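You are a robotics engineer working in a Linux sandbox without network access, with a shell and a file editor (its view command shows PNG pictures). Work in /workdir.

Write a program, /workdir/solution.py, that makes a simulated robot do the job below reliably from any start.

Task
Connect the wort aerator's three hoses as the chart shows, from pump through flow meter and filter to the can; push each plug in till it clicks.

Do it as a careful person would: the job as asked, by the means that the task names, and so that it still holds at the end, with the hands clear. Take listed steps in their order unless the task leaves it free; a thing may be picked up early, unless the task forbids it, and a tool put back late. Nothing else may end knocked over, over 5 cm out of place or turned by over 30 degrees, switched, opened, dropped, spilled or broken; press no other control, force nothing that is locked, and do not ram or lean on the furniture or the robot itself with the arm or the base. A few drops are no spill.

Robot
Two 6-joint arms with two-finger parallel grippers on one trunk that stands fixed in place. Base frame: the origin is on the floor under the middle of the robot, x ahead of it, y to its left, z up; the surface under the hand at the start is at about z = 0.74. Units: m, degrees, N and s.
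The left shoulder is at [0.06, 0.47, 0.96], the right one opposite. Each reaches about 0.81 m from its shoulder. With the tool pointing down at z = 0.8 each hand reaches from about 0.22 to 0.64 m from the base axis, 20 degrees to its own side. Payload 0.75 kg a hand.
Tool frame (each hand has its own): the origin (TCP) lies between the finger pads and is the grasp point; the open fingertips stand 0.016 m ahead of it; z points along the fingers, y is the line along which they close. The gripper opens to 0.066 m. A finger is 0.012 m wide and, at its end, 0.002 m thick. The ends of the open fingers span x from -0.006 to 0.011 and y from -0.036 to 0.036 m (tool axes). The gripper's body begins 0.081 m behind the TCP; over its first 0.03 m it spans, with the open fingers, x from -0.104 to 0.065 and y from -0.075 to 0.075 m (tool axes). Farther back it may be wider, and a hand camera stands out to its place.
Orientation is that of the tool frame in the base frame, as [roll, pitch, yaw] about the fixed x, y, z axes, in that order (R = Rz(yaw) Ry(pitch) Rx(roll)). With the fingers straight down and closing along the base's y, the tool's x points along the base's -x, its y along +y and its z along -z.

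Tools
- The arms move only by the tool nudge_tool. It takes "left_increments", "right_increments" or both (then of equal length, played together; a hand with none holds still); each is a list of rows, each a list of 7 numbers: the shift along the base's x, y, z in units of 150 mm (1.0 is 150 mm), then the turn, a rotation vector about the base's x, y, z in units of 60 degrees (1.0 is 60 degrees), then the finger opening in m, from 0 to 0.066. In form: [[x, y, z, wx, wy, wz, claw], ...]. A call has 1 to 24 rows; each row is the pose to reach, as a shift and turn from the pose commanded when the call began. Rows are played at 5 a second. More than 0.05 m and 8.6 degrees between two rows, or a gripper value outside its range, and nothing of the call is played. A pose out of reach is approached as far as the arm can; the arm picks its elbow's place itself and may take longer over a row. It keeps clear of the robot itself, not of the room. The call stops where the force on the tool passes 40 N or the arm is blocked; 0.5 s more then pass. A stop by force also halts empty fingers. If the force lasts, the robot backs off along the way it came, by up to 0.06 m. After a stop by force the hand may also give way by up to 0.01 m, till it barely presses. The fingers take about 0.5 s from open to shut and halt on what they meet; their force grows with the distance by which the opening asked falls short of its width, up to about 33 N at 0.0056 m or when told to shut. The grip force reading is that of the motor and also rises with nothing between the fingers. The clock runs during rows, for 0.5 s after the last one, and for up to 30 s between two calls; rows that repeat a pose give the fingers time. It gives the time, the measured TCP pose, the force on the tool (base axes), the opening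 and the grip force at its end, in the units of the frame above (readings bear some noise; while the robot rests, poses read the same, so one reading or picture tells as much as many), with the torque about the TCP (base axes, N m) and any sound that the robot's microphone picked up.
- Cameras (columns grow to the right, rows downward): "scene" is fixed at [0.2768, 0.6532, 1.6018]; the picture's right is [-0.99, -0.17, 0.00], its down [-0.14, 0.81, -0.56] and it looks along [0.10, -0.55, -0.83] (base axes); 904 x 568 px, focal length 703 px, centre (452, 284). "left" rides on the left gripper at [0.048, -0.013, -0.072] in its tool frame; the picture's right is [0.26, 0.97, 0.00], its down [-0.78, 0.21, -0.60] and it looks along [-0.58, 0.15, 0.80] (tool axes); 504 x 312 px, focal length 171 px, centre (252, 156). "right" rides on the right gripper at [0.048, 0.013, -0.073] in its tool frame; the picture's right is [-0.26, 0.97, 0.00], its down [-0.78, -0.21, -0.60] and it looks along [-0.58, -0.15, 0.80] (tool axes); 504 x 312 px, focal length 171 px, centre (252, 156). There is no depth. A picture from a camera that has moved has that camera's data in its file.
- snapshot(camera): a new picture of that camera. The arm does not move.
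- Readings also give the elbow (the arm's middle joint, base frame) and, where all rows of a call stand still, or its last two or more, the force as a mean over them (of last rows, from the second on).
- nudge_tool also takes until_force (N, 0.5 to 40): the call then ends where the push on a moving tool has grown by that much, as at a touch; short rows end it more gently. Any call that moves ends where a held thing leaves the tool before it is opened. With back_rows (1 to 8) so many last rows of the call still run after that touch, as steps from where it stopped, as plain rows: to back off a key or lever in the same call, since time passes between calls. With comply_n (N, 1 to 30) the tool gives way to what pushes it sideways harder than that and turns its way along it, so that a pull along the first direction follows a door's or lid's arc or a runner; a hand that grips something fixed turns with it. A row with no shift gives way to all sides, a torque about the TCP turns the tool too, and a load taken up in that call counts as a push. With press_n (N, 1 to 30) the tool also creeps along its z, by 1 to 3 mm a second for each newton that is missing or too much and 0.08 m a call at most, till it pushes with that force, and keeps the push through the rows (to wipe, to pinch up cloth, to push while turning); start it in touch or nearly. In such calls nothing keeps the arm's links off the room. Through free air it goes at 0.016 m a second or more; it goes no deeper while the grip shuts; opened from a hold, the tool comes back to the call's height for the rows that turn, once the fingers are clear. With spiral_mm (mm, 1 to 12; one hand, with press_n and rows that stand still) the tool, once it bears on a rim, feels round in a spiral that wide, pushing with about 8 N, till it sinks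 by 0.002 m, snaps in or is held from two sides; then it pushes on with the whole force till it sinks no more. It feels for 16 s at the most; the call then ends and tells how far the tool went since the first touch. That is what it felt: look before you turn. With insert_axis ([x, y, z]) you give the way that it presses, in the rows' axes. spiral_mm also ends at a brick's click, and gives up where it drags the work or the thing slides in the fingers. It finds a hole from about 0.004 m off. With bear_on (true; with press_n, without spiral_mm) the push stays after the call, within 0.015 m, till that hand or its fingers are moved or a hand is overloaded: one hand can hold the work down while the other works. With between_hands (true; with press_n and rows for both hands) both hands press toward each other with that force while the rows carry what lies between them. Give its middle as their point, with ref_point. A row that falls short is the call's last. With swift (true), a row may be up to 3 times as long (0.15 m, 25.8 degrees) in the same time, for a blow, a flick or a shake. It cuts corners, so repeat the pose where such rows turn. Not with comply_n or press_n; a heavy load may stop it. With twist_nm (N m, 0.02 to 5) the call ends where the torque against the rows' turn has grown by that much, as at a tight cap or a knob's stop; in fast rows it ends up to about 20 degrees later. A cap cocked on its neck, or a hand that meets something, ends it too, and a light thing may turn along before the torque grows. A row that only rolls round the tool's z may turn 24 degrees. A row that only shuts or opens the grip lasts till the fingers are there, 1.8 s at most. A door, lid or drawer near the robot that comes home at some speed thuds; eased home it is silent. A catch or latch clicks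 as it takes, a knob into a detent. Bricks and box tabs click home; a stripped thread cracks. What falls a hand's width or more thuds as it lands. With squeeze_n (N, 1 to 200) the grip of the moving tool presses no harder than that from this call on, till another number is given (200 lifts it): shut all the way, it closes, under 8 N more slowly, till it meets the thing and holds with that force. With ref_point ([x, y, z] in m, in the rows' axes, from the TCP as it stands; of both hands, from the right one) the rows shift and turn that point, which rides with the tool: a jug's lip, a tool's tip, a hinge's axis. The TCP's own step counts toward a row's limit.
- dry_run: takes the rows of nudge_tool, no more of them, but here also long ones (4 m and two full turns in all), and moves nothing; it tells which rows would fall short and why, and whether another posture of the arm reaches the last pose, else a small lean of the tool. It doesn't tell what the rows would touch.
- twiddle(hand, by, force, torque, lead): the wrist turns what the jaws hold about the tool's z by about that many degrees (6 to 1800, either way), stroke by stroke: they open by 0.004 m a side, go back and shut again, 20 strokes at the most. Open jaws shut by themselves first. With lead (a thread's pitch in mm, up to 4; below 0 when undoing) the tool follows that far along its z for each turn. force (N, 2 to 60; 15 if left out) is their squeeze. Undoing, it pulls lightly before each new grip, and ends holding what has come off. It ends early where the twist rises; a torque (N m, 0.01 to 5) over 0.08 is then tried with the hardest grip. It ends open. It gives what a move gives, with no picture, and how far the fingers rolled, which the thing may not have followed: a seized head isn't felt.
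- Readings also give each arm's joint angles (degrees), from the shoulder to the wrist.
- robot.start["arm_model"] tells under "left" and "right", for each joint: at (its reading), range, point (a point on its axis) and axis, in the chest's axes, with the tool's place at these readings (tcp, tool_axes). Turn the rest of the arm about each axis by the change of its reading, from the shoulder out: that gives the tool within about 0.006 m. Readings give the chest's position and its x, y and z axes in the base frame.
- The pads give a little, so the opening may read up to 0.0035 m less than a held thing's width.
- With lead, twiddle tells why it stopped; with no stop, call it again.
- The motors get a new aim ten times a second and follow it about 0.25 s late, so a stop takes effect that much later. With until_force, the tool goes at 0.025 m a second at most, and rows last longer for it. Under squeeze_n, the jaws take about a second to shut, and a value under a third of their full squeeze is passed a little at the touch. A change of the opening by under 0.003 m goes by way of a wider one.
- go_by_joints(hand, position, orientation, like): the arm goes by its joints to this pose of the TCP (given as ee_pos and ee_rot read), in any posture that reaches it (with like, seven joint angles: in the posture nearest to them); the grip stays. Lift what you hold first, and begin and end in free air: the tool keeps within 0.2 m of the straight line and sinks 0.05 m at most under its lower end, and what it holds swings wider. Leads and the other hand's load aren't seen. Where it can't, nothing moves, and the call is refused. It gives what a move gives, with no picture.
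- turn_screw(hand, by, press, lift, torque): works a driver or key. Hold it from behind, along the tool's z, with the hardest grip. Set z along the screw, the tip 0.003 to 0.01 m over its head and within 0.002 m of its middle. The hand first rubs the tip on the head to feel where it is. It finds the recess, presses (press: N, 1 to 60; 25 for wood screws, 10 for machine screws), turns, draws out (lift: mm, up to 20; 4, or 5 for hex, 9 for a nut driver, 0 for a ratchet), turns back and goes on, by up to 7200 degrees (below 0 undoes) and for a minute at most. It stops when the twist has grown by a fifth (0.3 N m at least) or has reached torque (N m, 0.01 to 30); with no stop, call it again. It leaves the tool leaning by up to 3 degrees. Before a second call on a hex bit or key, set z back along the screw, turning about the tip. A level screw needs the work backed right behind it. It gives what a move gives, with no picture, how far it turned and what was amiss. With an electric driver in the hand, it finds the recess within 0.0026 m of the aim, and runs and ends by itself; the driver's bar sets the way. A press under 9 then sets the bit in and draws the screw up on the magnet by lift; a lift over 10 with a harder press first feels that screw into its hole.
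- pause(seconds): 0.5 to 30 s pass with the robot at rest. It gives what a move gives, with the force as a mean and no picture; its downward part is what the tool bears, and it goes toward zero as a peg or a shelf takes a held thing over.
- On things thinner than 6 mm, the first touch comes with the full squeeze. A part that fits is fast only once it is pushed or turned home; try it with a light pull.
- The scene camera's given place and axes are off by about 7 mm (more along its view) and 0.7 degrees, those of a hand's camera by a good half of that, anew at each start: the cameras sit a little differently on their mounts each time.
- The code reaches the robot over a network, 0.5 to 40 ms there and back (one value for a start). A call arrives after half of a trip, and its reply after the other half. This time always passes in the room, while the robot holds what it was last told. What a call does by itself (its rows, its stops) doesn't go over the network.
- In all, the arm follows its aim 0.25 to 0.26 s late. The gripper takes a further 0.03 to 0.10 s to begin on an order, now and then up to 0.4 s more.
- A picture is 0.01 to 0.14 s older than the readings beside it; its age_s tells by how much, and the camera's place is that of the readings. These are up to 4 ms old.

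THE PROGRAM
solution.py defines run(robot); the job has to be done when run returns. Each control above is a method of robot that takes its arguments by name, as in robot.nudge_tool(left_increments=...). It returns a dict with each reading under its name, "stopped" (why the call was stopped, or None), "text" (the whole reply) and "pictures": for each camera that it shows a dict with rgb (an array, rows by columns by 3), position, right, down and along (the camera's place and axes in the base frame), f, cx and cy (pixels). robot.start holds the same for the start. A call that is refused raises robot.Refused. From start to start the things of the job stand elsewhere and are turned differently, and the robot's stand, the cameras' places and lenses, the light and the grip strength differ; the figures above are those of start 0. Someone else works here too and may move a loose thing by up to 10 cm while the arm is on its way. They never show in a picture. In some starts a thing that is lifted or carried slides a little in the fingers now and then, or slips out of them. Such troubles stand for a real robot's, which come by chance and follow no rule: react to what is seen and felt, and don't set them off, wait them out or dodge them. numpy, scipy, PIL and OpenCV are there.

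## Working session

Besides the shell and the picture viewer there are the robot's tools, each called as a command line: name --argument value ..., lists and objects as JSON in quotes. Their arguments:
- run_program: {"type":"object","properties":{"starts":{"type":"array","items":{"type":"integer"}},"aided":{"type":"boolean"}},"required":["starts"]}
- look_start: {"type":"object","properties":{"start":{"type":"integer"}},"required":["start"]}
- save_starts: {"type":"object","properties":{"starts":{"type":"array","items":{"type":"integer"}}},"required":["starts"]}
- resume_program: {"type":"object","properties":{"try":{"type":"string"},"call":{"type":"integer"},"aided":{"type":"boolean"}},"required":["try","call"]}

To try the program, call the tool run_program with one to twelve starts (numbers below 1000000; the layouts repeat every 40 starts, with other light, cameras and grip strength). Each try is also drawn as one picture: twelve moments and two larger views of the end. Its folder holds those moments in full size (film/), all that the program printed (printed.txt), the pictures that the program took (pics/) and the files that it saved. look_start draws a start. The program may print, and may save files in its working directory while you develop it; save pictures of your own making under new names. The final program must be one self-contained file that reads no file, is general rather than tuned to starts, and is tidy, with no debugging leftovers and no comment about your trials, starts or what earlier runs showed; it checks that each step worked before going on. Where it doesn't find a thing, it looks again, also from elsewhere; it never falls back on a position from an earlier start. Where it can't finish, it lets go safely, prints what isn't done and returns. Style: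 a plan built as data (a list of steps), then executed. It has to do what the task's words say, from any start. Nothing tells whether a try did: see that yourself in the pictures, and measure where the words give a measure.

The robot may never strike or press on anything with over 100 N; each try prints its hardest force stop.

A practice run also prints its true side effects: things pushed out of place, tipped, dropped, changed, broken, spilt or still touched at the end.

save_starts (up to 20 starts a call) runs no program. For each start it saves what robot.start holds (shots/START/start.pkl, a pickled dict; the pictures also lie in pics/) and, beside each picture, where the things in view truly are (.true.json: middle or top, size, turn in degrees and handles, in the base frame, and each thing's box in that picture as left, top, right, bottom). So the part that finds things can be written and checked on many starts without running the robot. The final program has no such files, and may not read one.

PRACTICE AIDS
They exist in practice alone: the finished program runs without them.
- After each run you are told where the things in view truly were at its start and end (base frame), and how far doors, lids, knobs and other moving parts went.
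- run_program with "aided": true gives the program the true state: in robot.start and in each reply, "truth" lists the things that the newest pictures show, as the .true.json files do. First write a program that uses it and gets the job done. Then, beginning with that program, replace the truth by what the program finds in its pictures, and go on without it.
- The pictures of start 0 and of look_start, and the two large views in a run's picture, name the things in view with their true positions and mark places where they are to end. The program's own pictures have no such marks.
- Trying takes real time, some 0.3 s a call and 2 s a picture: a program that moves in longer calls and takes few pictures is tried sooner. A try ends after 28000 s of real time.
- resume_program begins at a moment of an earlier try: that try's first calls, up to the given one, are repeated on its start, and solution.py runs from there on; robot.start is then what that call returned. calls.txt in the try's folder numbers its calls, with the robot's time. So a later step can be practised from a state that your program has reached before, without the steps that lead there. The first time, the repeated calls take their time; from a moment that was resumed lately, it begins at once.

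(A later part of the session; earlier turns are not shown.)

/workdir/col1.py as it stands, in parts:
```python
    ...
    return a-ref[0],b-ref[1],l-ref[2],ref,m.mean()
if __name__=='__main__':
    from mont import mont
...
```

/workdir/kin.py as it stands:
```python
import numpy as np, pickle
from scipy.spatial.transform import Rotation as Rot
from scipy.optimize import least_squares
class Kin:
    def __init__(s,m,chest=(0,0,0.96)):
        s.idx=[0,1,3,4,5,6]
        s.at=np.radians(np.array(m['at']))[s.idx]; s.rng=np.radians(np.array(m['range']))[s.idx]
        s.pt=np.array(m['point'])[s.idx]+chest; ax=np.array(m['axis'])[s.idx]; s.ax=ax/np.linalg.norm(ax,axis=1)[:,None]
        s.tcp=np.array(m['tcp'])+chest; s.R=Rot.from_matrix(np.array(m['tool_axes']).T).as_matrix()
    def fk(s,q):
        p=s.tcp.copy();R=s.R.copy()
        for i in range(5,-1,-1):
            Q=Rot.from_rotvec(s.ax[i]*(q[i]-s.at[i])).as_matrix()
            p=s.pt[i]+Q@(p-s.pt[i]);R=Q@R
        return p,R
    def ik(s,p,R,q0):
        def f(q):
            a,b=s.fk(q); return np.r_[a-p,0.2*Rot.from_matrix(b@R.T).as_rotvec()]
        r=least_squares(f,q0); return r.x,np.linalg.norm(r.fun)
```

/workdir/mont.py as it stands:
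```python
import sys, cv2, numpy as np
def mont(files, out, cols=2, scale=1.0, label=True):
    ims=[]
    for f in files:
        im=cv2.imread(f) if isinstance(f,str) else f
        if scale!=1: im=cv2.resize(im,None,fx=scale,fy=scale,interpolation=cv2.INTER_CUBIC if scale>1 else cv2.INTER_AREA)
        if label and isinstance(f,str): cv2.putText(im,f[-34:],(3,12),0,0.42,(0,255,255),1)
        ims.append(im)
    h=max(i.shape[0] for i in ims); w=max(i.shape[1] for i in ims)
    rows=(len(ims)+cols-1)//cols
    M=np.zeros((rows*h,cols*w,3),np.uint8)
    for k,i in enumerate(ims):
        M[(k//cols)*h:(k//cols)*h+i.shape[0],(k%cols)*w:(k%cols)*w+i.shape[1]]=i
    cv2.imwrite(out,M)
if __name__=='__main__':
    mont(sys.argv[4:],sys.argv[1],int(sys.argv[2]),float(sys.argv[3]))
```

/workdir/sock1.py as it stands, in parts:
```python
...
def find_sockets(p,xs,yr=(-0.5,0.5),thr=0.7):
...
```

```bash
cd /workdir && python3 -c "
import pickle,numpy as np
from mont import mont
ims=[]
for s in (0,4,9):
    L=pickle.load(open(f'runs/009_start{s}/log.pkl','rb'))
    for e in L[1:]:
        if e['tag'] in('over1','over2','hover','close') and (e['cam']=='right' or e['tag']=='over1'): ims.append(np.ascontiguousarray(e['pic']['rgb'][...,::-1]))
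mont(ims[:15],'view/a.png',3,1)
d=pickle.load(open('shots/0/start.pkl','rb'))
print(d.keys()); print(d['arm_model']); print({k:v for k,v in d['pictures']['left'].items() if k!='rgb'})
"
```

```text
dict_keys(['stopped', 'text', 'time', 'left_ee_pos', 'left_ee_rot', 'left_contact_force', 'left_wrist_torque', 'left_grip_width', 'left_grip_force', 'left_joint angles', 'left_elbow', 'right_ee_pos', 'right_ee_rot', 'right_contact_force', 'right_wrist_torque', 'right_grip_width', 'right_grip_force', 'right_joint angles', 'right_elbow', 'chest position', 'chest axes', 'pictures', 'arm_model'])
{'left': {'at': [49.94, 5.54, 0.0, 76.14, -0.04, 99.32, 49.71], 'range': [[-175.0, 175.0], [-104.0, 70.0], [0.0, 0.0], [2.0, 178.0], [-175.0, 175.0], [-105.0, 126.0], [-175.0, 175.0]], 'point': [[0.06, 0.47, -0.0481], [0.06, 0.47, 0.0], [0.06, 0.47, 0.0], [0.1168, 0.4025, 0.2929], [0.2441, 0.251, 0.3218], [0.3078, 0.1753, 0.3363], [0.3067, 0.1767, 0.2316]], 'axis': [[0.0, 0.0, -1.0], [0.7653, 0.6436, 0.0], [0.0, 0.0, 0.0], [0.7653, 0.6436, 0.0], [-0.6368, 0.7573, -0.1448], [0.7653, 0.6437, 0.0006], [0.0106, -0.0136, 0.9999]], 'slides': [False, False, False, False, False, False, False], 'tcp': [0.3058, 0.178, 0.1366], 'tool_axes': [[-0.9999, 0.003, 0.0099], [0.0031, 0.9999, 0.0136], [-0.0098, 0.0136, -0.9999]]}, 'right': {'at': [60.59, 15.88, 0.0, 69.11, -0.01, 95.77, 60.22], 'range': [[-175.0, 175.0], [-104.0, 70.0], [0.0, 0.0], [2.0, 178.0], [-175.0, 175.0], [-105.0, 126.0], [-175.0, 175.0]], 'point': [[0.06, -0.47, -0.048], [0.06, -0.47, 0.0], [0.06, -0.47, 0.0], [0.1284, -0.3486, 0.2722], [0.2263, -0.175, 0.2897], [0.2752, -0.0882, 0.2984], [0.2745, -0.0895, 0.1937]], 'axis': [[0.0, 0.0, 1.0], [-0.8711, 0.4911, 0.0], [0.0, 0.0, 0.0], [-0.8711, 0.4911, 0.0], [0.4892, 0.8678, 0.0873], [-0.8711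, 0.4911, -0.0002], [-0.0064, -0.0117, -0.9999]], 'slides': [False, False, False, False, False, False, False], 'tcp': [0.274, -0.0906, 0.0987], 'tool_axes': [[-1.0, -0.0057, 0.0056], [-0.0058, 0.9999, -0.0117], [-0.0056, -0.0117, -0.9999]]}}
{'position': array([0.2578, 0.1645, 1.1684]), 'right': array([-0.252 ,  0.9676,  0.0155]), 'down': array([0.7824, 0.1943, 0.5918]), 'along': array([ 0.5696,  0.1612, -0.806 ]), 'f': 170.8, 'cx': 252.0, 'cy': 156.0, 'age_s': 0.041}
```

View /workdir/view/a.png

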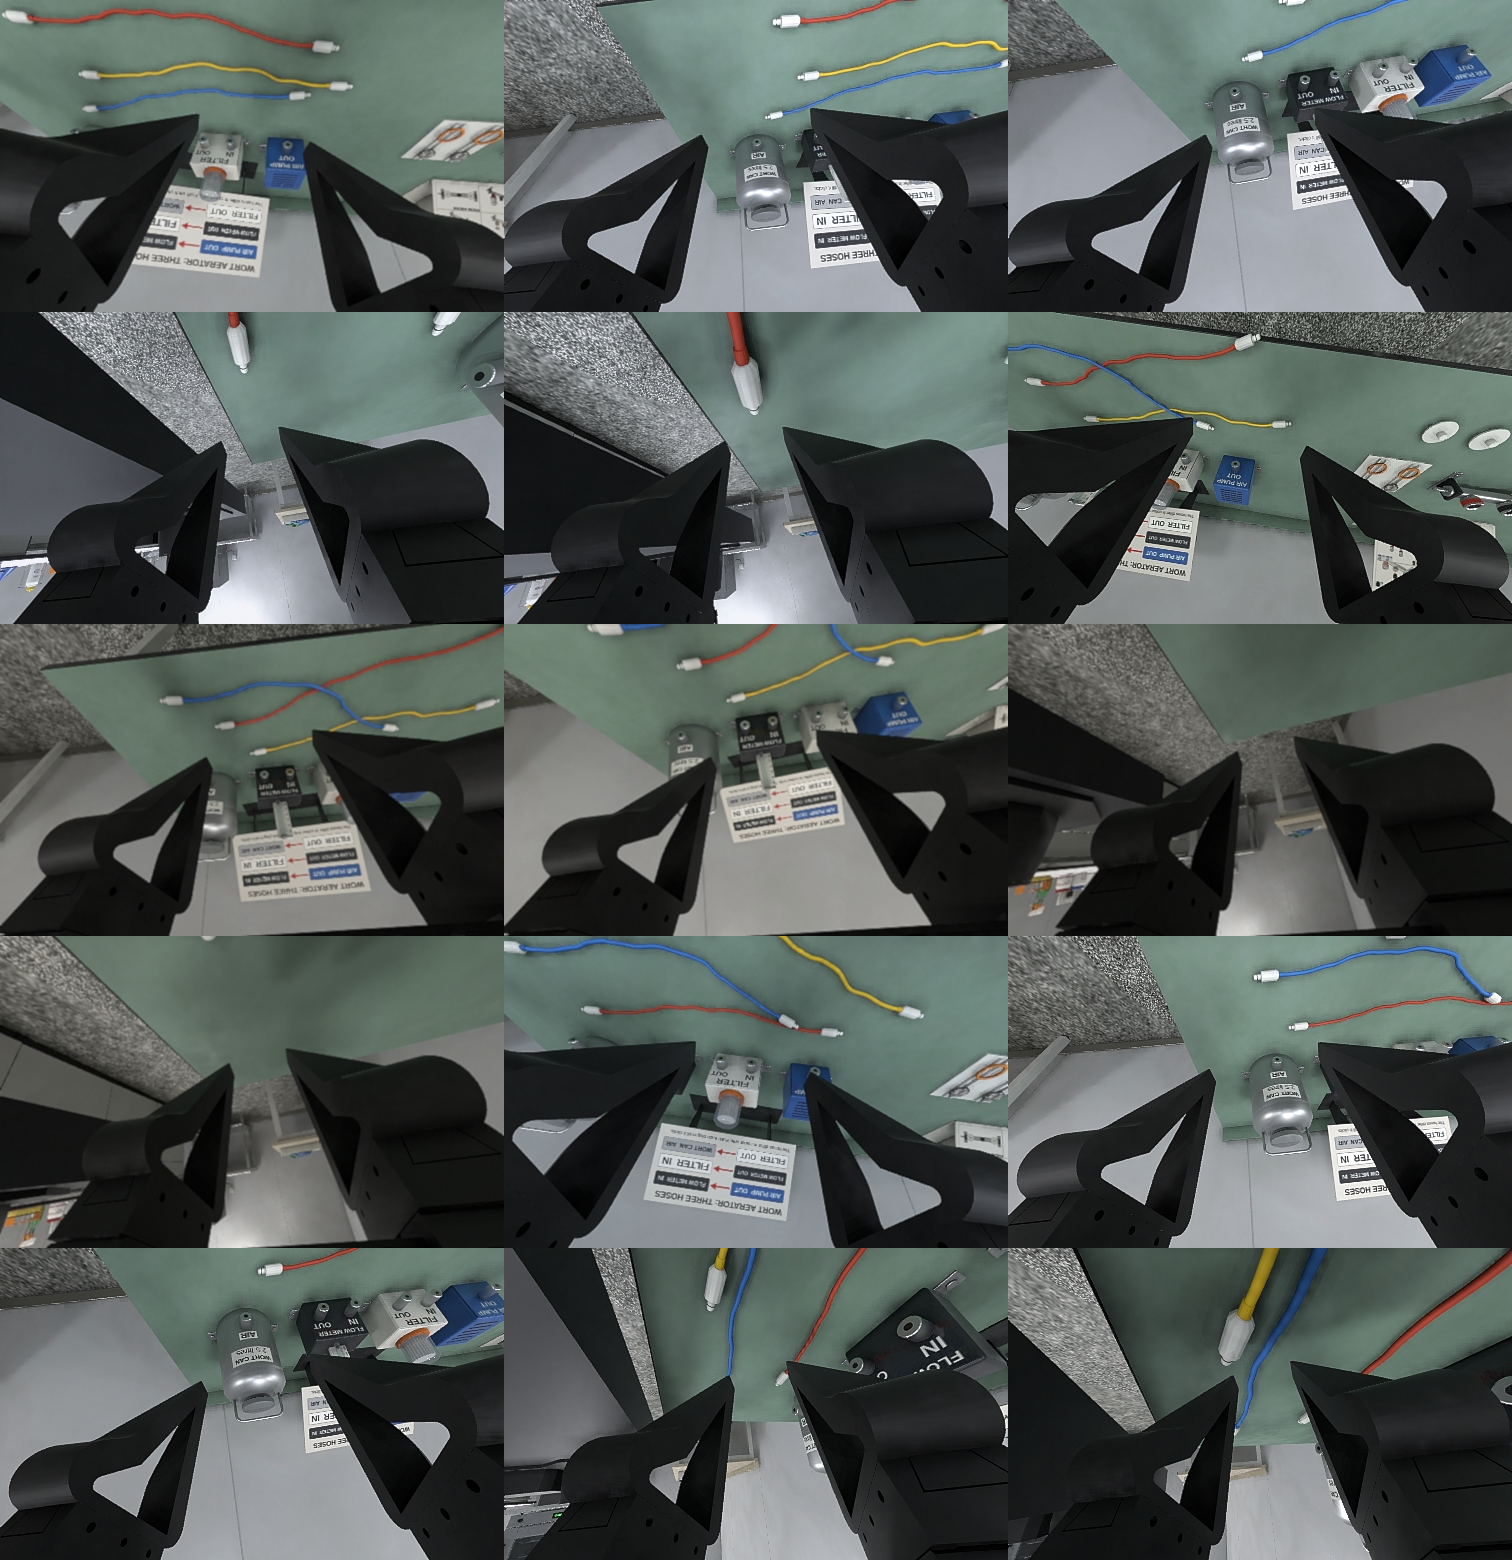

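View /workdir/start0/pics/000_scene.png

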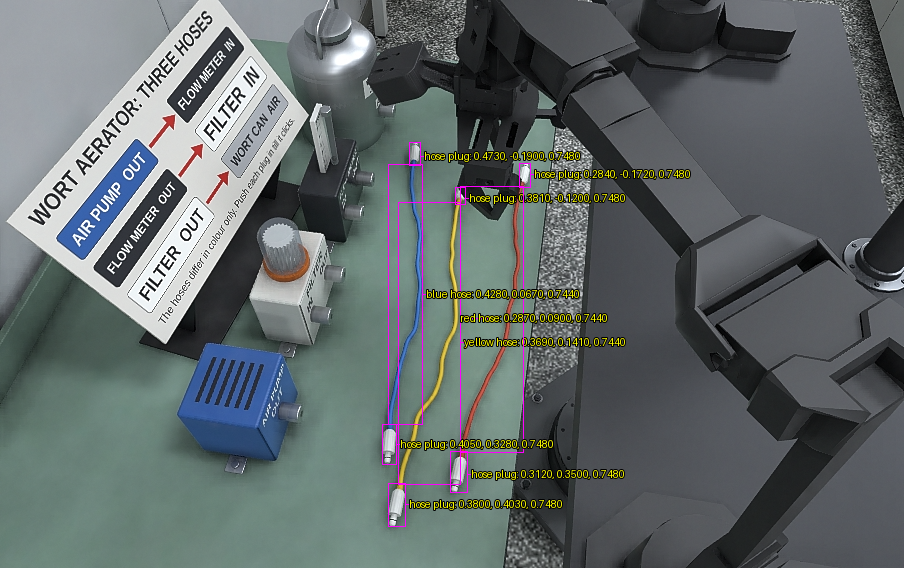

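```bash
cd /workdir && ls runs/003_start0/pics runs/004_start0/pics runs/005_start0/pics | grep png; cat runs/003_start0/calls.txt | cut -c1-200 | head -40; python3 -c "
import glob,cv2
from mont import mont
f=sorted(glob.glob('runs/003_start0/pics/*left.png'))[-5:]+sorted(glob.glob('runs/004_start0/pics/*left.png'))[-4:]
print(f)
ims=[cv2.resize(cv2.imread(x)[0:200,150:350],None,fx=2.5,fy=2.5,interpolation=cv2.INTER_CUBIC) for x in f]
mont(ims,'view/a.png',3,1)
"
```

```text
000_left.png
000_right.png
000_scene.png
002_left.png
006_left.png
011_left.png
012_scene.png
014_left.png
016_left.png
017_scene.png
019_left.png
020_scene.png
022_left.png
024_left.png
025_scene.png
027_left.png
027_scene.png
030_left.png
031_scene.png
034_left.png
035_scene.png
037_left.png
038_scene.png
029_left.png
031_left.png
034_left.png
035_scene.png
037_left.png
038_scene.png
1 3.6 s nudge_tool
2 3.6 s snapshot
3 4.5 s nudge_tool
4 5.2 s nudge_tool
5 5.2 s snapshot
6 6.5 s nudge_tool
7 7.2 s nudge_tool
8 8.0 s nudge_tool
9 8.7 s nudge_tool
10 8.7 s snapshot
11 8.7 s snapshot
12 10.2 s nudge_tool
13 10.2 s snapshot
14 11.4 s nudge_tool
15 11.4 s snapshot
16 11.4 s snapshot
17 14.8 s nudge_tool
18 14.8 s snapshot
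19 14.8 s snapshot
20 15.7 s nudge_tool
21 15.7 s snapshot
22 16.4 s nudge_tool
23 16.4 s snapshot
24 16.4 s snapshot
25 17.4 s nudge_tool
26 17.4 s snapshot
['runs/003_start0/pics/016_left.png', 'runs/003_start0/pics/019_left.png', 'runs/003_start0/pics/022_left.png', 'runs/003_start0/pics/024_left.png', 'runs/003_start0/pics/027_left.png', 'runs/004_start0/pics/030_left.png', 'runs/004_start0/pics/034_left.png', 'runs/004_start0/pics/037_left.png']
```

View /workdir/view/a.png

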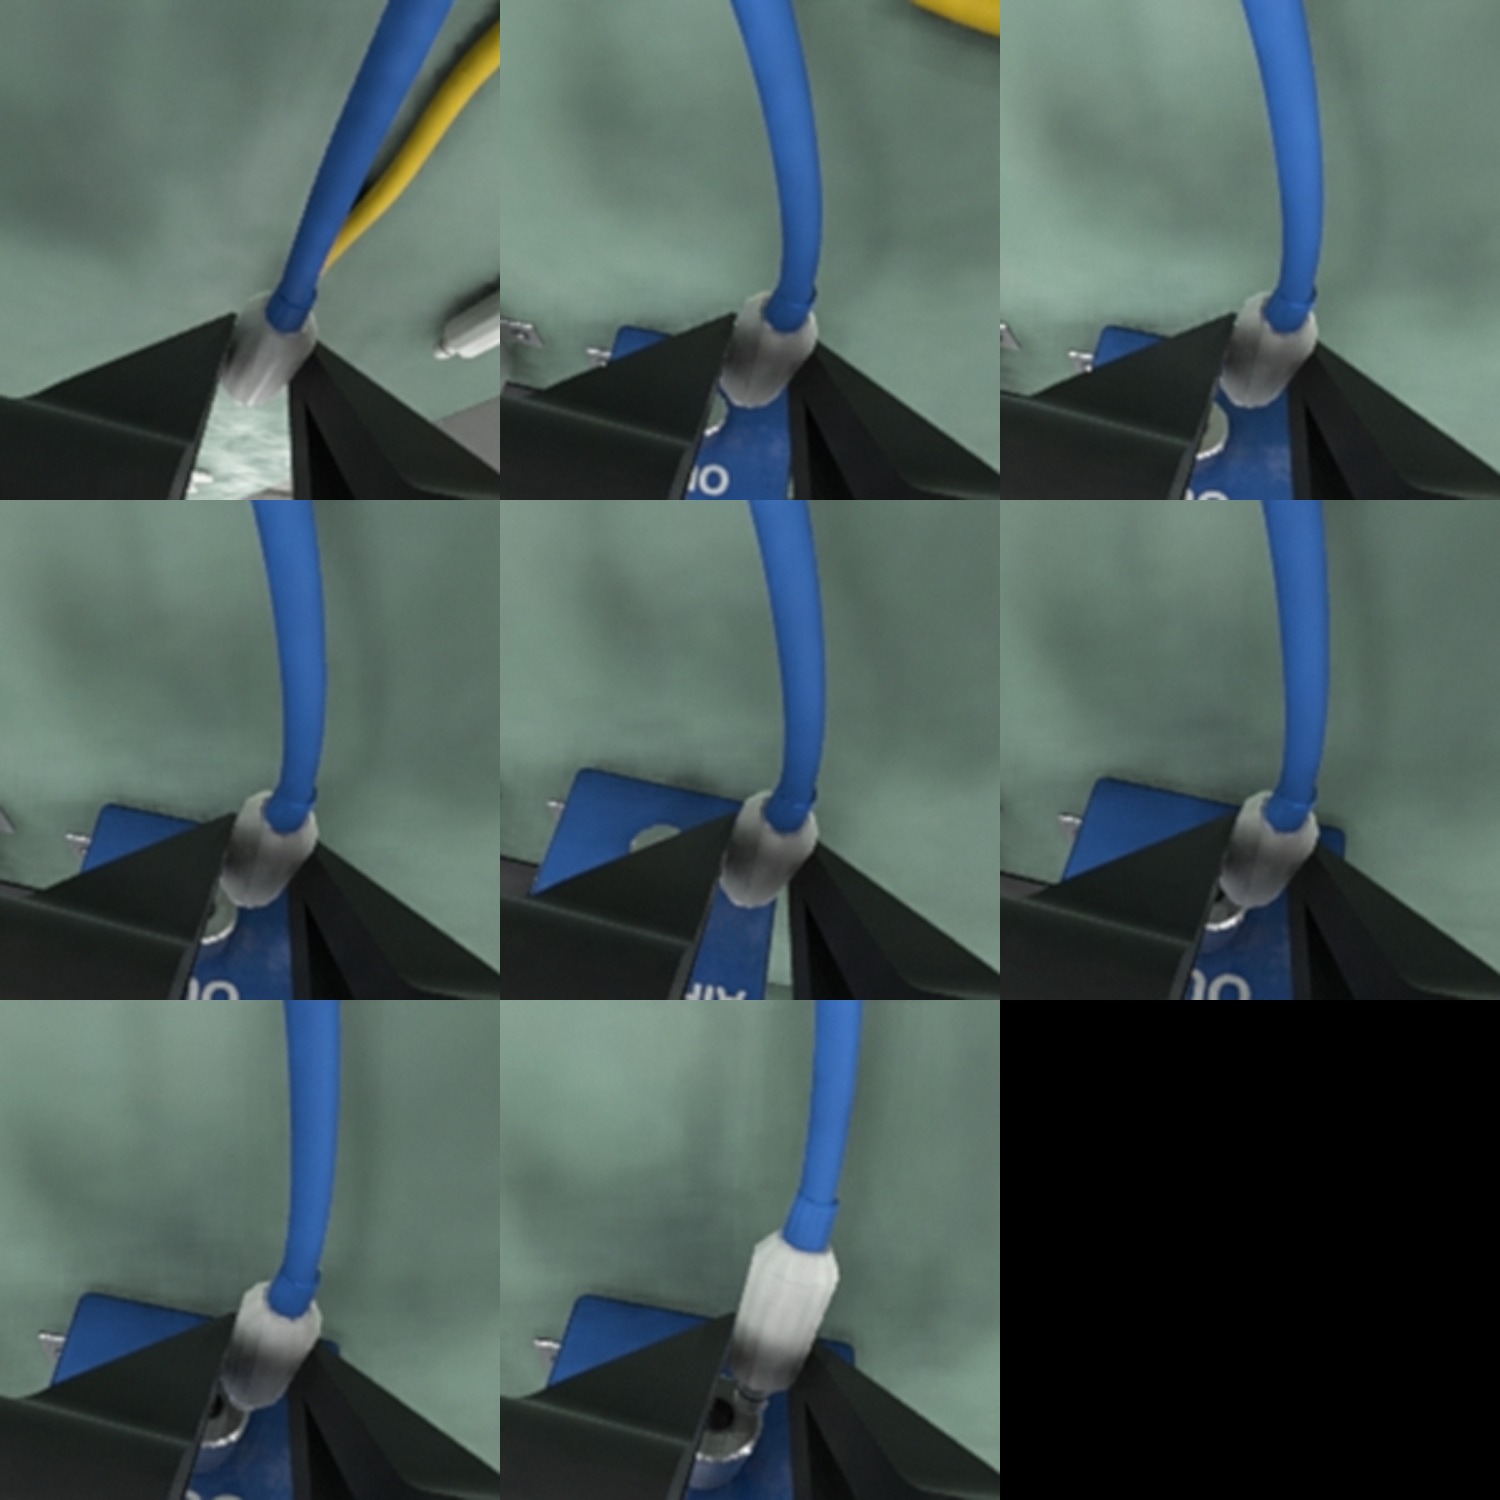

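```bash
mkdir -p /workdir/src && cd /workdir && cat > src/a_head.py <<'EOF'
import cv2
import numpy as np
from scipy import ndimage
from scipy.optimize import least_squares
from scipy.spatial.transform import Rotation

BENCH_Z = 0.74
PLUG_R = 0.008
LYING_Z = BENCH_Z + PLUG_R
SOCKET_Z = BENCH_Z + 0.05
X, Y, Z = np.eye(3)
HUES = {"blue": (-0.3, 0.55), "yellow": (0.3, -1.1), "red": (1.0, -0.1)}


def unit(v):
    return np.asarray(v, float) / np.linalg.norm(v)


def turn(vector):
    return Rotation.from_rotvec(vector).as_matrix()


def turn_vector(matrix):
    return Rotation.from_matrix(matrix).as_rotvec()


def level(heading):
    return np.array([np.cos(heading), np.sin(heading), 0.0])
EOF
cat > see1.py <<'EOF'
exec(open('/workdir/src/a_head.py').read())
import pickle
np.set_printoptions(precision=4, suppress=True, linewidth=160)
class View:
    def __init__(s,pic):
        s.rgb=pic['rgb']; s.p=np.array(pic['position']); s.R=Rotation.from_matrix(np.array([pic['right'],pic['down'],pic['along']]).T).as_matrix()
        s.f=pic['f']; s.c=np.array([pic['cx'],pic['cy']])-0.5
        L=np.log(cv2.GaussianBlur(s.rgb.astype(np.float32),(0,0),0.6)+6)
        a=L[...,0]-L[...,1]; b=L[...,2]-L[...,1]; l=L.mean(2)
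        m=(-(a+b)>0.16)&(-(a+b)<0.6)&(abs(a-b)<0.45)&(l>np.log(50))
        ref=[np.median(x[m]) for x in (a,b,l)] if m.sum()>500 else [-0.18,-0.11,4.7]
        a,b,l=a-ref[0],b-ref[1],l-ref[2]
        s.a,s.b,s.l=a,b,l
        lit=np.clip((l+1.1)/0.3,0,1)
        s.hue={}
        for k,(p,q) in HUES.items():
            n=np.hypot(p,q); t=(a*p+b*q)/n; off=abs(a*q-b*p)/n
            s.hue[k]=(np.clip((t/n-0.15)/0.45,0,1)*np.clip((0.12+0.42*t-off)/0.1,0,1)*lit).astype(np.float32)
        d=np.hypot(a-0.15,b-0.09)
        s.white=(np.clip((0.2-d)/0.1,0,1)*np.clip((l+0.1)/0.4,0,1)).astype(np.float32)
    def project(s,P):
        c=(np.asarray(P)-s.p)@s.R
        return s.c+s.f*c[...,:2]/np.maximum(c[...,2:],1e-3)
    def ray(s,uv):
        return unit(s.R@np.r_[(uv-s.c)/s.f,1])
    def sample(s,img,P):
        uv=s.project(P).astype(np.float32)
        return cv2.remap(img,uv[...,0],uv[...,1],cv2.INTER_LINEAR)
def find_plugs(v,xr=(0.1,0.7),yr=(-0.55,0.62),st=0.002,z=LYING_Z,thr=0.25):
    G=np.stack(np.meshgrid(np.arange(*xr,st),np.arange(*yr,st),[z],indexing='ij'),-1)[:,:,0]
    W=v.sample(v.white,G); C={k:v.sample(h,G) for k,h in v.hue.items()}
    n=int(0.046/st); ii,jj=np.mgrid[-n:n+1,-n:n+1]*st
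    best=np.zeros(W.shape,np.float32); arg=np.zeros(W.shape+(2,),int)
    heads=np.radians(np.arange(0,360,10))
    for hi,h in enumerate(heads):
        al=ii*np.cos(h)+jj*np.sin(h); ac=abs(-ii*np.sin(h)+jj*np.cos(h))
        def box(a0,a1,c0,c1):
            m=np.clip(np.minimum(al-a0,a1-al)/st+.5,0,1)*np.clip(np.minimum(ac-c0,c1-ac)/st+.5,0,1); return (m/m.sum()).astype(np.float32)
        w=cv2.filter2D(W,-1,box(-0.018,0.011,-1,0.006)-box(-0.02,0.02,0.014,0.02)-0.3*box(0.026,0.034,-1,0.008))
        stub=box(-0.042,-0.026,-1,0.0025)-box(-0.042,-0.026,0.008,0.013)
        for ki,k in enumerate(C):
            sc=np.maximum(w,0)*np.sqrt(np.maximum(cv2.filter2D(C[k],-1,stub),0))
            m=sc>best; best[m]=sc[m]; arg[m]=hi,ki
    out=[]
    for i,j in zip(*np.nonzero((best==ndimage.maximum_filter(best,int(0.022/st)))&(best>thr))):
        out.append(dict(p=G[i,j],h=heads[arg[i,j,0]],colour=list(C)[arg[i,j,1]],score=float(best[i,j])))
    return out
def truth_plugs(tr):
    out=[]
    for t in tr:
        if t['name']=='hose plug':
            c=np.array(t['centre'])
            hs=[(np.linalg.norm(np.array(k)-c),np.array(k),x['name'].split()[0]) for x in tr if 'corners' in x and x['name'].endswith('hose') for k in x['corners']]
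            if not hs: continue
            d,e,col=min(hs,key=lambda t:abs(t[0]-0.0255))
            out.append(dict(p=c,u=unit(c-e),colour=col,d=d))
    return out
if __name__=='__main__':
    from mont import mont
    import time
    ims=[];tp=[];fp=[];miss=0
    for s in (0,1,3,4,5,6,9,10):
        L=pickle.load(open(f'runs/009_start{s}/log.pkl','rb'))
        for e in L[1:]:
            if e['tag'] in('over1','over2','hover','close'):
                t0=time.time();v=View(e['pic']); o=find_plugs(v,thr=0.15); dt=time.time()-t0
                T=truth_plugs(e['truth'])
                im=np.ascontiguousarray(v.rgb[...,::-1]); bad=False
                for q in o:
                    ds=[np.linalg.norm(t['p']-q['p']) if t['colour']==q['colour'] else 1 for t in T]+[1]
                    ok=min(ds)<0.05; (tp if ok else fp).append(q['score']); bad|=(not ok) or q['score']<0.4
                    a=v.project(q['p']).astype(int); b=v.project(q['p']+0.04*level(q['h'])).astype(int)
                    cv2.line(im,tuple(a),tuple(b),(0,255,0) if ok else (0,0,255),1); cv2.putText(im,'%s%.2f'%(q['colour'][0],q['score']),tuple(a+[0,-8]),0,0.4,(0,255,255))
                for t in T: cv2.circle(im,tuple(v.project(t['p']).astype(int)),2,(255,0,255),-1)
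                cv2.putText(im,f"{s} {e['tag']} {e['cam']}",(5,300),0,0.5,(255,255,255))
                if bad: ims.append(im)
    print(dt,np.histogram(tp,np.arange(.15,1.06,.1))[0],np.histogram(fp,np.arange(.15,1.06,.1))[0],len(ims))
    mont(ims[:15],'view/a.png',3,1)
EOF
python3 see1.py
```

```text
6.751885652542114 [ 3  0  2  5  5  6 19 84 35] [57 29  7  1  0  0  1  3  0] 33
```

View /workdir/view/a.png

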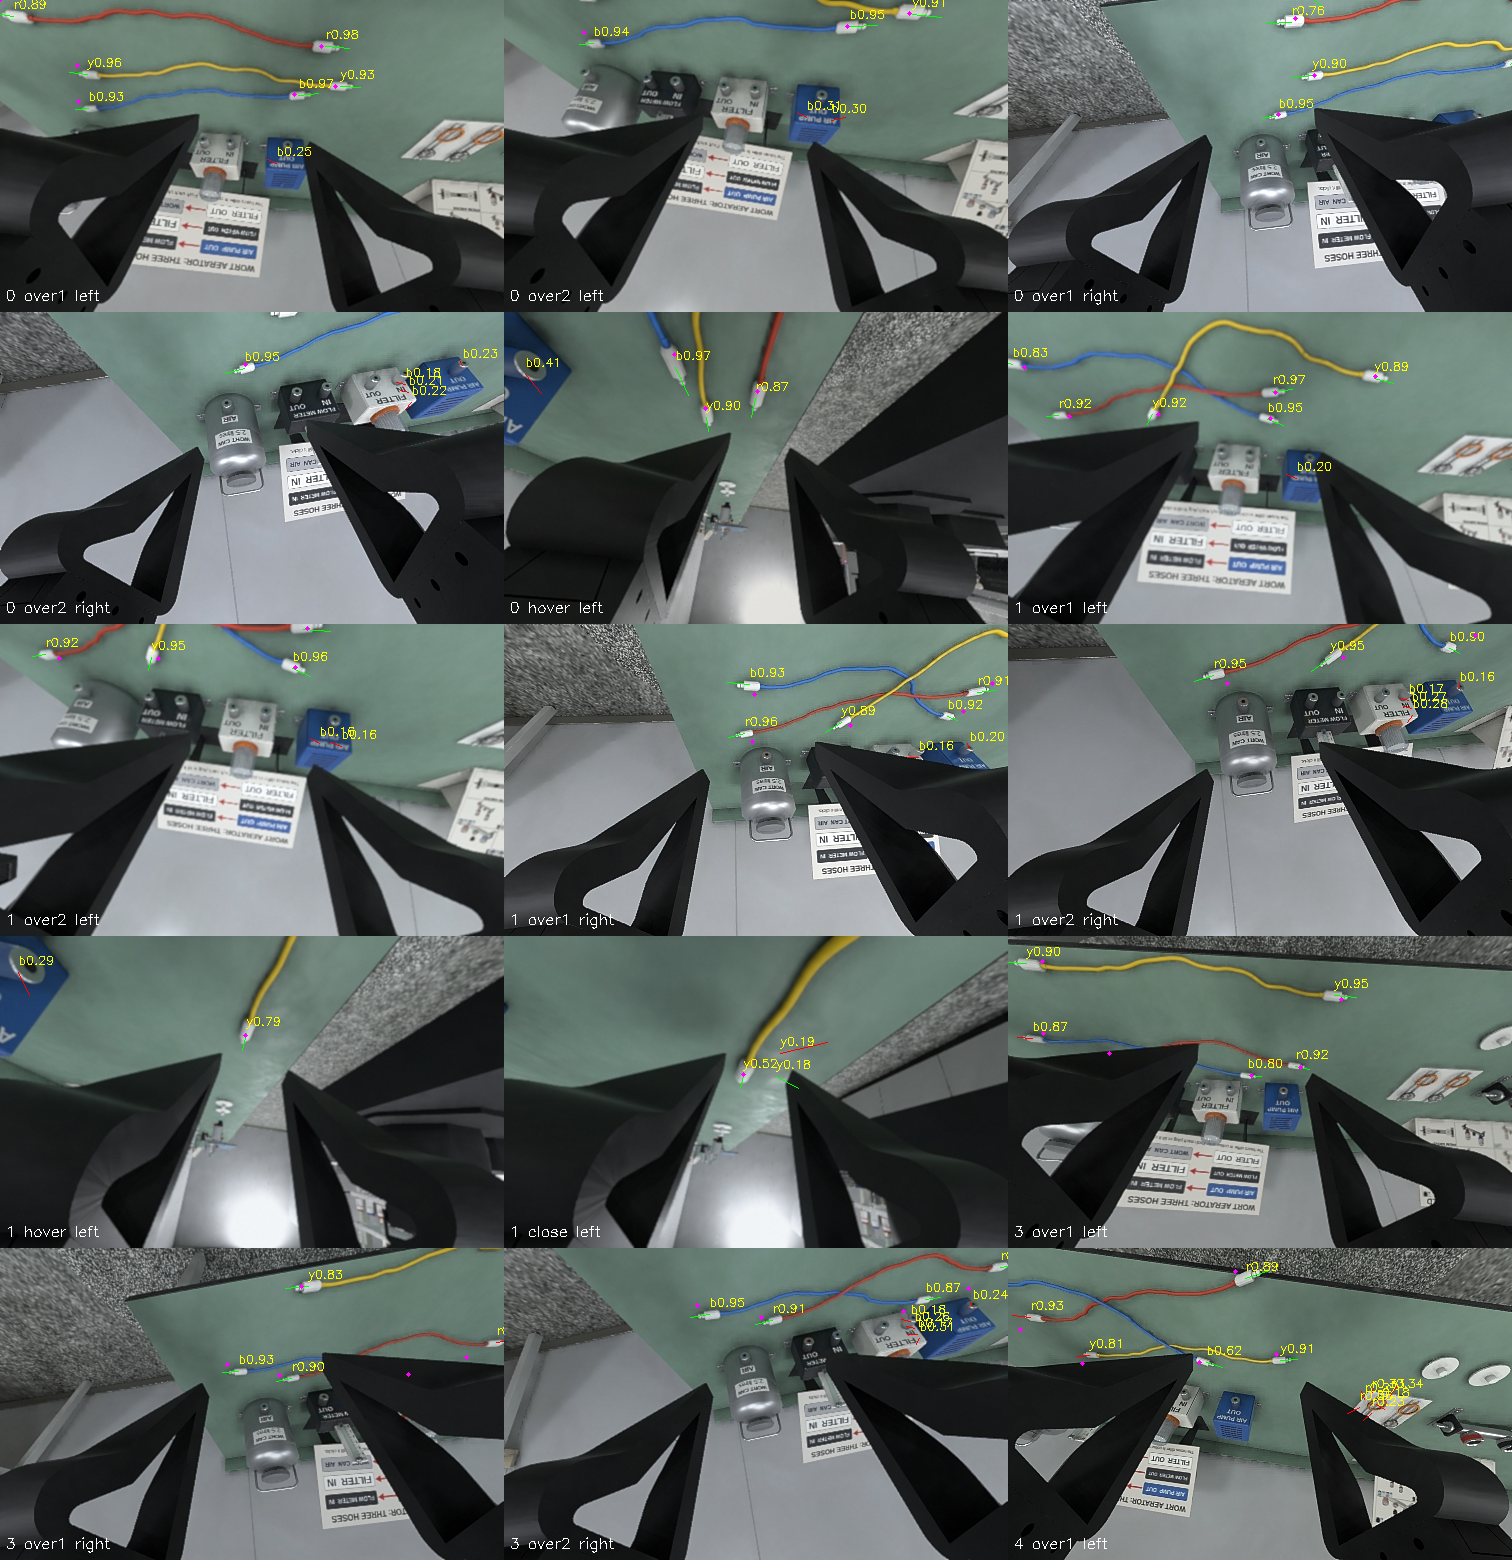

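```bash
cd /workdir && cat > see2.py <<'EOF'
from see1 import *
def find_plugs(v,xr=(0.1,0.7),yr=(-0.55,0.62),st=0.002,z=LYING_Z,thr=0.25):
    G=np.stack(np.meshgrid(np.arange(*xr,st),np.arange(*yr,st),[z],indexing='ij'),-1)[:,:,0]
    W=v.sample(v.white,G); out=[]
    heads=np.radians(np.arange(0,360,10))
    def mean(M,I,a0,a1,cs):
        al,ac=[g.ravel() for g in np.meshgrid(np.linspace(a0,a1,6),cs)]
        di=np.rint((np.outer(np.cos(heads),al)-np.outer(np.sin(heads),ac))/st).astype(int); dj=np.rint((np.outer(np.sin(heads),al)+np.outer(np.cos(heads),ac))/st).astype(int)
        return M.ravel().take(I[:,None,None]+di*M.shape[1]+dj,mode='clip').mean(2)
    sm=cv2.GaussianBlur(W,(0,0),0.004/st); wide=cv2.blur(W,(int(0.05/st),)*2)
    for k,h in v.hue.items():
        C=v.sample(h,G)
        I=np.flatnonzero((sm>0.35)&(sm-wide>0.15)&(ndimage.maximum_filter(C,int(0.06/st))>0.5))
        if not len(I): continue
        w=mean(W,I,-0.016,0.010,[-0.005,0,0.005])-mean(W,I,-0.018,0.018,[-0.017,0.017])-0.3*mean(W,I,0.027,0.034,[-0.004,0.004])
        c=mean(C,I,-0.042,-0.026,[-0.0012,0.0012])-mean(C,I,-0.042,-0.026,[-0.01,0.01])
        sc=np.maximum(w,0)*np.sqrt(np.maximum(c,0))
        S=cv2.GaussianBlur(np.bincount(I,sc.max(1),W.size).reshape(W.shape),(0,0),1)
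        for n in np.argsort(-S.ravel()[I]):
            p=G.reshape(-1,3)[I[n]]
            if sc[n].max()>thr and all(o['colour']!=k or np.linalg.norm(o['p']-p)>0.025 for o in out):
                e=np.maximum(sc[n]-0.7*sc[n].max(),0)
                out.append(dict(p=p,h=np.arctan2(e@np.sin(heads),e@np.cos(heads)),colour=k,score=sc[n].max()))
    return out
if __name__=='__main__':
    from sock1 import find_sockets
    import time
    OFF=np.array([0,-.145,-.215,-.328,-.398,-.556])
    D={};tp=[];fp=[]
    for s in (0,1,3,4,5,6,9,10):
        L=pickle.load(open(f'runs/009_start{s}/log.pkl','rb')); xs,yp=L[0]['rig']; D[s]=dict(model=L[0]['model'],rig=(xs,yp),obs=[])
        for e in L[1:]:
            if e['cam']=='scene': continue
            t0=time.time();v=View(e['pic']); o=find_plugs(v,thr=0.3); dt=time.time()-t0
            T=truth_plugs(e['truth']); pts=[]; sk=[]
            for q in o:
                ds=[np.linalg.norm(t['p']-q['p']) if t['colour']==q['colour'] else 1 for t in T]+[1]
                (tp if min(ds)<0.09 else fp).append(q['score'])
                if min(ds)<0.09 and q['score']>0.7 and e['tag'] not in('hover','close'): pts.append((T[np.argmin(ds)]['p'],v.project(q['p'])))
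            if e['tag'] in('sweep','sweep2','view','over2'):
                for P,c,k in find_sockets(e['pic'],xs,(yp-0.62,yp+0.08),0.82)[0]:
                    i=np.argmin(abs(P[1]-yp-OFF))
                    if abs(P[1]-yp-OFF[i])<0.03 and abs(P[2]-0.79)<0.025: sk.append((i,v.project(P)))
            D[s]['obs'].append(dict(tag=e['tag'],cam=e['cam'],p=v.p,R=v.R,f=v.f,c=v.c,pts=pts,sk=sk,read=e['read']))
    print(dt,np.histogram(tp,np.arange(.15,1.06,.1))[0],np.histogram(fp,np.arange(.15,1.06,.1))[0])
    pickle.dump(D,open('obs.pkl','wb'))
EOF
python3 see2.py
cat > cal1.py <<'EOF'
from see1 import *
from kin import Kin
D=pickle.load(open('obs.pkl','rb'))
OFF=np.array([0,-.145,-.215,-.328,-.398,-.556])
def frames(k,q):
    p=np.zeros(3);R=np.eye(3);A=[];P=[]
    for i in range(6):
        a=R@k.ax[i]; c=R@k.pt[i]+p; A.append(a);P.append(c)
        Q=turn(a*(q[i]-k.at[i])); R=Q@R; p=c+Q@(p-c)
    return np.array(A),np.array(P)
for s,d in D.items():
    for o in d['obs']:
        h=o['cam'];k=Kin(d['model'][h]); q=np.radians(o['read'][h+'_joint angles'])[k.idx]
        o['A'],o['P']=frames(k,q); o['tcp']=np.array(o['read'][h+'_ee_pos']); o['q']=q
        o['Rt']=Rotation.from_euler('xyz',o['read'][h+'_ee_rot'],degrees=True).as_matrix()
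def fit(s,mode):
    d=D[s]
    def f(x,full=False):
        r=[]
        for o in d['obs']:
            e=x[7:19] if o['cam']=='left' else x[19:31]
            w=e[:6]@o['A']; dp=(np.cross(o['A'],o['p']-o['P'])*e[:6,None]).sum(0)+o['Rt']@e[6:9]
            R=turn(w+o['Rt']@e[9:12])@o['R']; p=o['p']+dp
            for P,uv in o['pts']+[(np.array([x[0],x[1]+OFF[i]+np.r_[0,x[2:7]][i],0.79]),uv) for i,uv in o['sk']]:
                c=(P-p)@R; r+=list(o['c']+o['f']*c[:2]/c[2]-uv)
        if full: return np.array(r)
        pr=np.r_[[np.radians(3)]*6,[0.003]*3,[np.radians(0.4)]*3] if mode=='j' else np.r_[[1e-5]*6,[0.01]*3,[np.radians(4)]*3]
        return np.r_[r,x[2:7]/0.003,x[7:]/np.r_[pr,pr]*0.5]
    r=least_squares(f,np.r_[d['rig'],np.zeros(29)],loss='soft_l1',x_scale='jac'); x=r.x; res=f(x,True)
    print(s,mode,len(res)//2,'rms %.2f med %.2f'%(res.std(),np.median(abs(res))),x[:2],(x[2:7]*1000).round(1))
    for e in(x[7:19],x[19:31]): print('    q',np.degrees(e[:6]).round(1),'mm',(e[6:9]*1000).round(1),'deg',np.degrees(e[9:]).round(1))
if __name__=='__main__':
  for s in D:
    fit(s,'j'); fit(s,'m')
EOF
python3 cal1.py
```

```text
0.08986258506774902 [  0   9  15  12  12  22  70 187  99] [ 0 57 50 15  3  1  3  2  0]
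0 j 117 rms 0.76 med 0.26 [0.5135 0.3197] [ 0.2  0.4 -1.4 -1.3 -3. ]
    q [-0.2 -0.3  0.5  0.5 -0.8 -2.4] mm [ 4.9 -2.9 -1.4] deg [ 0.1 -0.4  0.1]
    q [-0.2 -0.   0.   0.8 -0.7  1.4] mm [ 5.5  0.9 -4.8] deg [ 0.2 -0.2  0.1]
0 m 117 rms 1.37 med 0.91 [0.5118 0.3193] [ 1.   1.5 -0.2 -0.4 -0.9]
    q [-0. -0.  0.  0. -0. -0.] mm [ 9.5  1.7 -2.1] deg [ 0.7 -0.3  2.2]
    q [-0.  0. -0.  0. -0.  0.] mm [ 4.9  2.5 -5.2] deg [-0.5  0.4  2.1]
1 j 112 rms 11.53 med 1.12 [0.5055 0.3701] [2.5 6.9 6.5 8.3 8. ]
    q [-0.4 -0.2  0.5 -0.1  0.3  0.3] mm [-2.2  0.4  9.2] deg [ 0.  -0.1 -0. ]
    q [ 1.3 -0.1  0.5 -3.1 -2.2 -1. ] mm [10.1  1.3  1.5] deg [-0.7 -0.3 -0.1]
1 m 112 rms 11.18 med 2.09 [0.5036 0.3701] [3.6 9.1 7.6 8.5 4.9]
    q [-0. -0.  0. -0.  0.  0.] mm [-4.3  4.8  8.2] deg [-0.5  0.6 -0.3]
    q [-0. -0.  0. -0. -0.  0.] mm [24.1 10.3  5.8] deg [-1.6 -4.8 -3.2]
3 j 100 rms 7.55 med 1.15 [0.5669 0.321 ] [-2.  -2.2 -5.5 -2.5  4.6]
    q [-0.2 -0.2  0.1 -1.1  1.  -0.3] mm [2.4 1.6 3.4] deg [ 0.2 -0.1  0.1]
    q [ 4.2 -2.3  0.3 -2.9 -0.4  8.4] mm [-18.4 -47.    5.1] deg [-0.3  7.5  0.1]
3 m 100 rms 7.98 med 3.72 [0.5796 0.3194] [ -7.8  -9.1 -19.1 -11.4  -3.2]
    q [ 0. -0.  0. -0.  0.  0.] mm [ 6.9 -4.4  3.9] deg [-1.8 -2.5  0.7]
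    q [ 0. -0. -0. -0.  0. -0.] mm [ -3.7 -10.5  -4.5] deg [-1.1  1.7  3.5]
4 j 112 rms 2.31 med 0.62 [0.5645 0.171 ] [-0.2 -0.8 -3.3 -3.6 -6.5]
    q [-0.3 -1.8  3.2  3.1 -3.5  1.6] mm [-0.1  6.1 -0.5] deg [-0.3 -1.5 -0.1]
    q [-0.1 -0.  -0.3 -0.7  0.9  1.9] mm [ 5.1 -4.4 -8.1] deg [0.4 0.4 0.1]
4 m 112 rms 5.46 med 2.44 [0.5625 0.1679] [ 1.  -1.5 -5.  -3.9 -9. ]
    q [-0.  0.  0.  0. -0.  0.] mm [ 4.1  7.2 -9.4] deg [ 2.8  1.3 -3.3]
    q [ 0. -0.  0. -0.  0.  0.] mm [ 3.9  1.3 -9.6] deg [ 2.2 -0.1  1.5]
5 j 87 rms 7.05 med 0.43 [0.4637 0.3663] [ 0.7  1.2  0.   0.5 -0.6]
    q [-1.1 -0.1  0.   1.8  1.2 -2.3] mm [ 1.2 -0.5  1.6] deg [ 0.3 -0.9  0. ]
    q [-0.   0.7 -1.  -2.4  1.8 -2. ] mm [ 0.4  5.7 -1.1] deg [-0.5 -0.4 -0.1]
5 m 87 rms 7.21 med 2.12 [0.4609 0.362 ] [ 0.4  1.6  0.  -0.2 -1.7]
    q [-0. -0.  0.  0.  0. -0.] mm [-18.7   6.2  -3.8] deg [-0.8  3.7 -0.2]
    q [ 0. -0. -0. -0.  0. -0.] mm [-3.9  6.3  3.4] deg [ 1.7 -2.5 -2.7]
6 j 108 rms 8.07 med 1.19 [0.5529 0.3564] [-38.6  -2.3  -0.3   3.4   9. ]
    q [ 1.  -0.3  0.6 -1.5 -0.6 -0. ] mm [ 3.2  2.4 -1.7] deg [ 0.5  0.3 -0.1]
    q [-0.2  0.4 -0.6 -3.5  0.   0.9] mm [15.6  2.   1.8] deg [-1.   0.6 -0. ]
6 m 108 rms 8.16 med 3.16 [0.5541 0.3522] [-33.1   1.6  -5.3   1.4  11.6]
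    q [ 0. -0. -0. -0. -0. -0.] mm [14.2  3.6  0.2] deg [ 1.3 -1.6  2.3]
    q [-0. -0.  0. -0. -0. -0.] mm [16.4  6.2  7.7] deg [ 0.7 -3.3 -1.2]
9 j 120 rms 12.06 med 0.42 [0.4633 0.3695] [-0.4 -0.5 -2.1 -2.1 -3.1]
    q [ 0.  -0.1 -0.3  1.  -0.5  1.7] mm [ 4.3  2.8 -1.9] deg [ 0.4  0.  -0.1]
    q [-0.1 -0.2 -0.1  0.6 -0.8 -0.7] mm [ 7.5 -4.  -7.6] deg [-0.1  0.2  0.1]
9 m 120 rms 12.14 med 0.97 [0.462  0.3675] [-0.1  0.2 -0.   0.7  0.5]
    q [ 0. -0. -0.  0. -0. -0.] mm [ 2.2 -1.9 -3.8] deg [ 0.9  0.7 -2.7]
    q [-0. -0. -0.  0. -0. -0.] mm [ 7.6 -1.3 -8.7] deg [-1.   0.2 -0.1]
10 j 80 rms 7.39 med 0.84 [0.4681 0.2204] [-1.6 -0.7 -2.  -1.5  3.2]
    q [ 0.3  0.1  0.4 -2.3 -0.4  3.2] mm [-2.1 -1.6  8. ] deg [ 0.1 -0.9 -0. ]
    q [ 2.3 -1.6 -0.7 -2.1  0.4  6.1] mm [ -0.6 -39.   -7.5] deg [-2.3  5.5  0.2]
10 m 80 rms 8.65 med 2.79 [0.4734 0.2234] [-2.7  0.1 -4.3 -4.3 -2. ]
    q [-0.  0.  0. -0. -0. -0.] mm [ 5.4 -1.4 13.9] deg [ 0.5 -4.3 -1.1]
    q [ 0. -0. -0. -0.  0.  0.] mm [  2.2  -7.4 -12.6] deg [-1.4  1.1  3.3]
```

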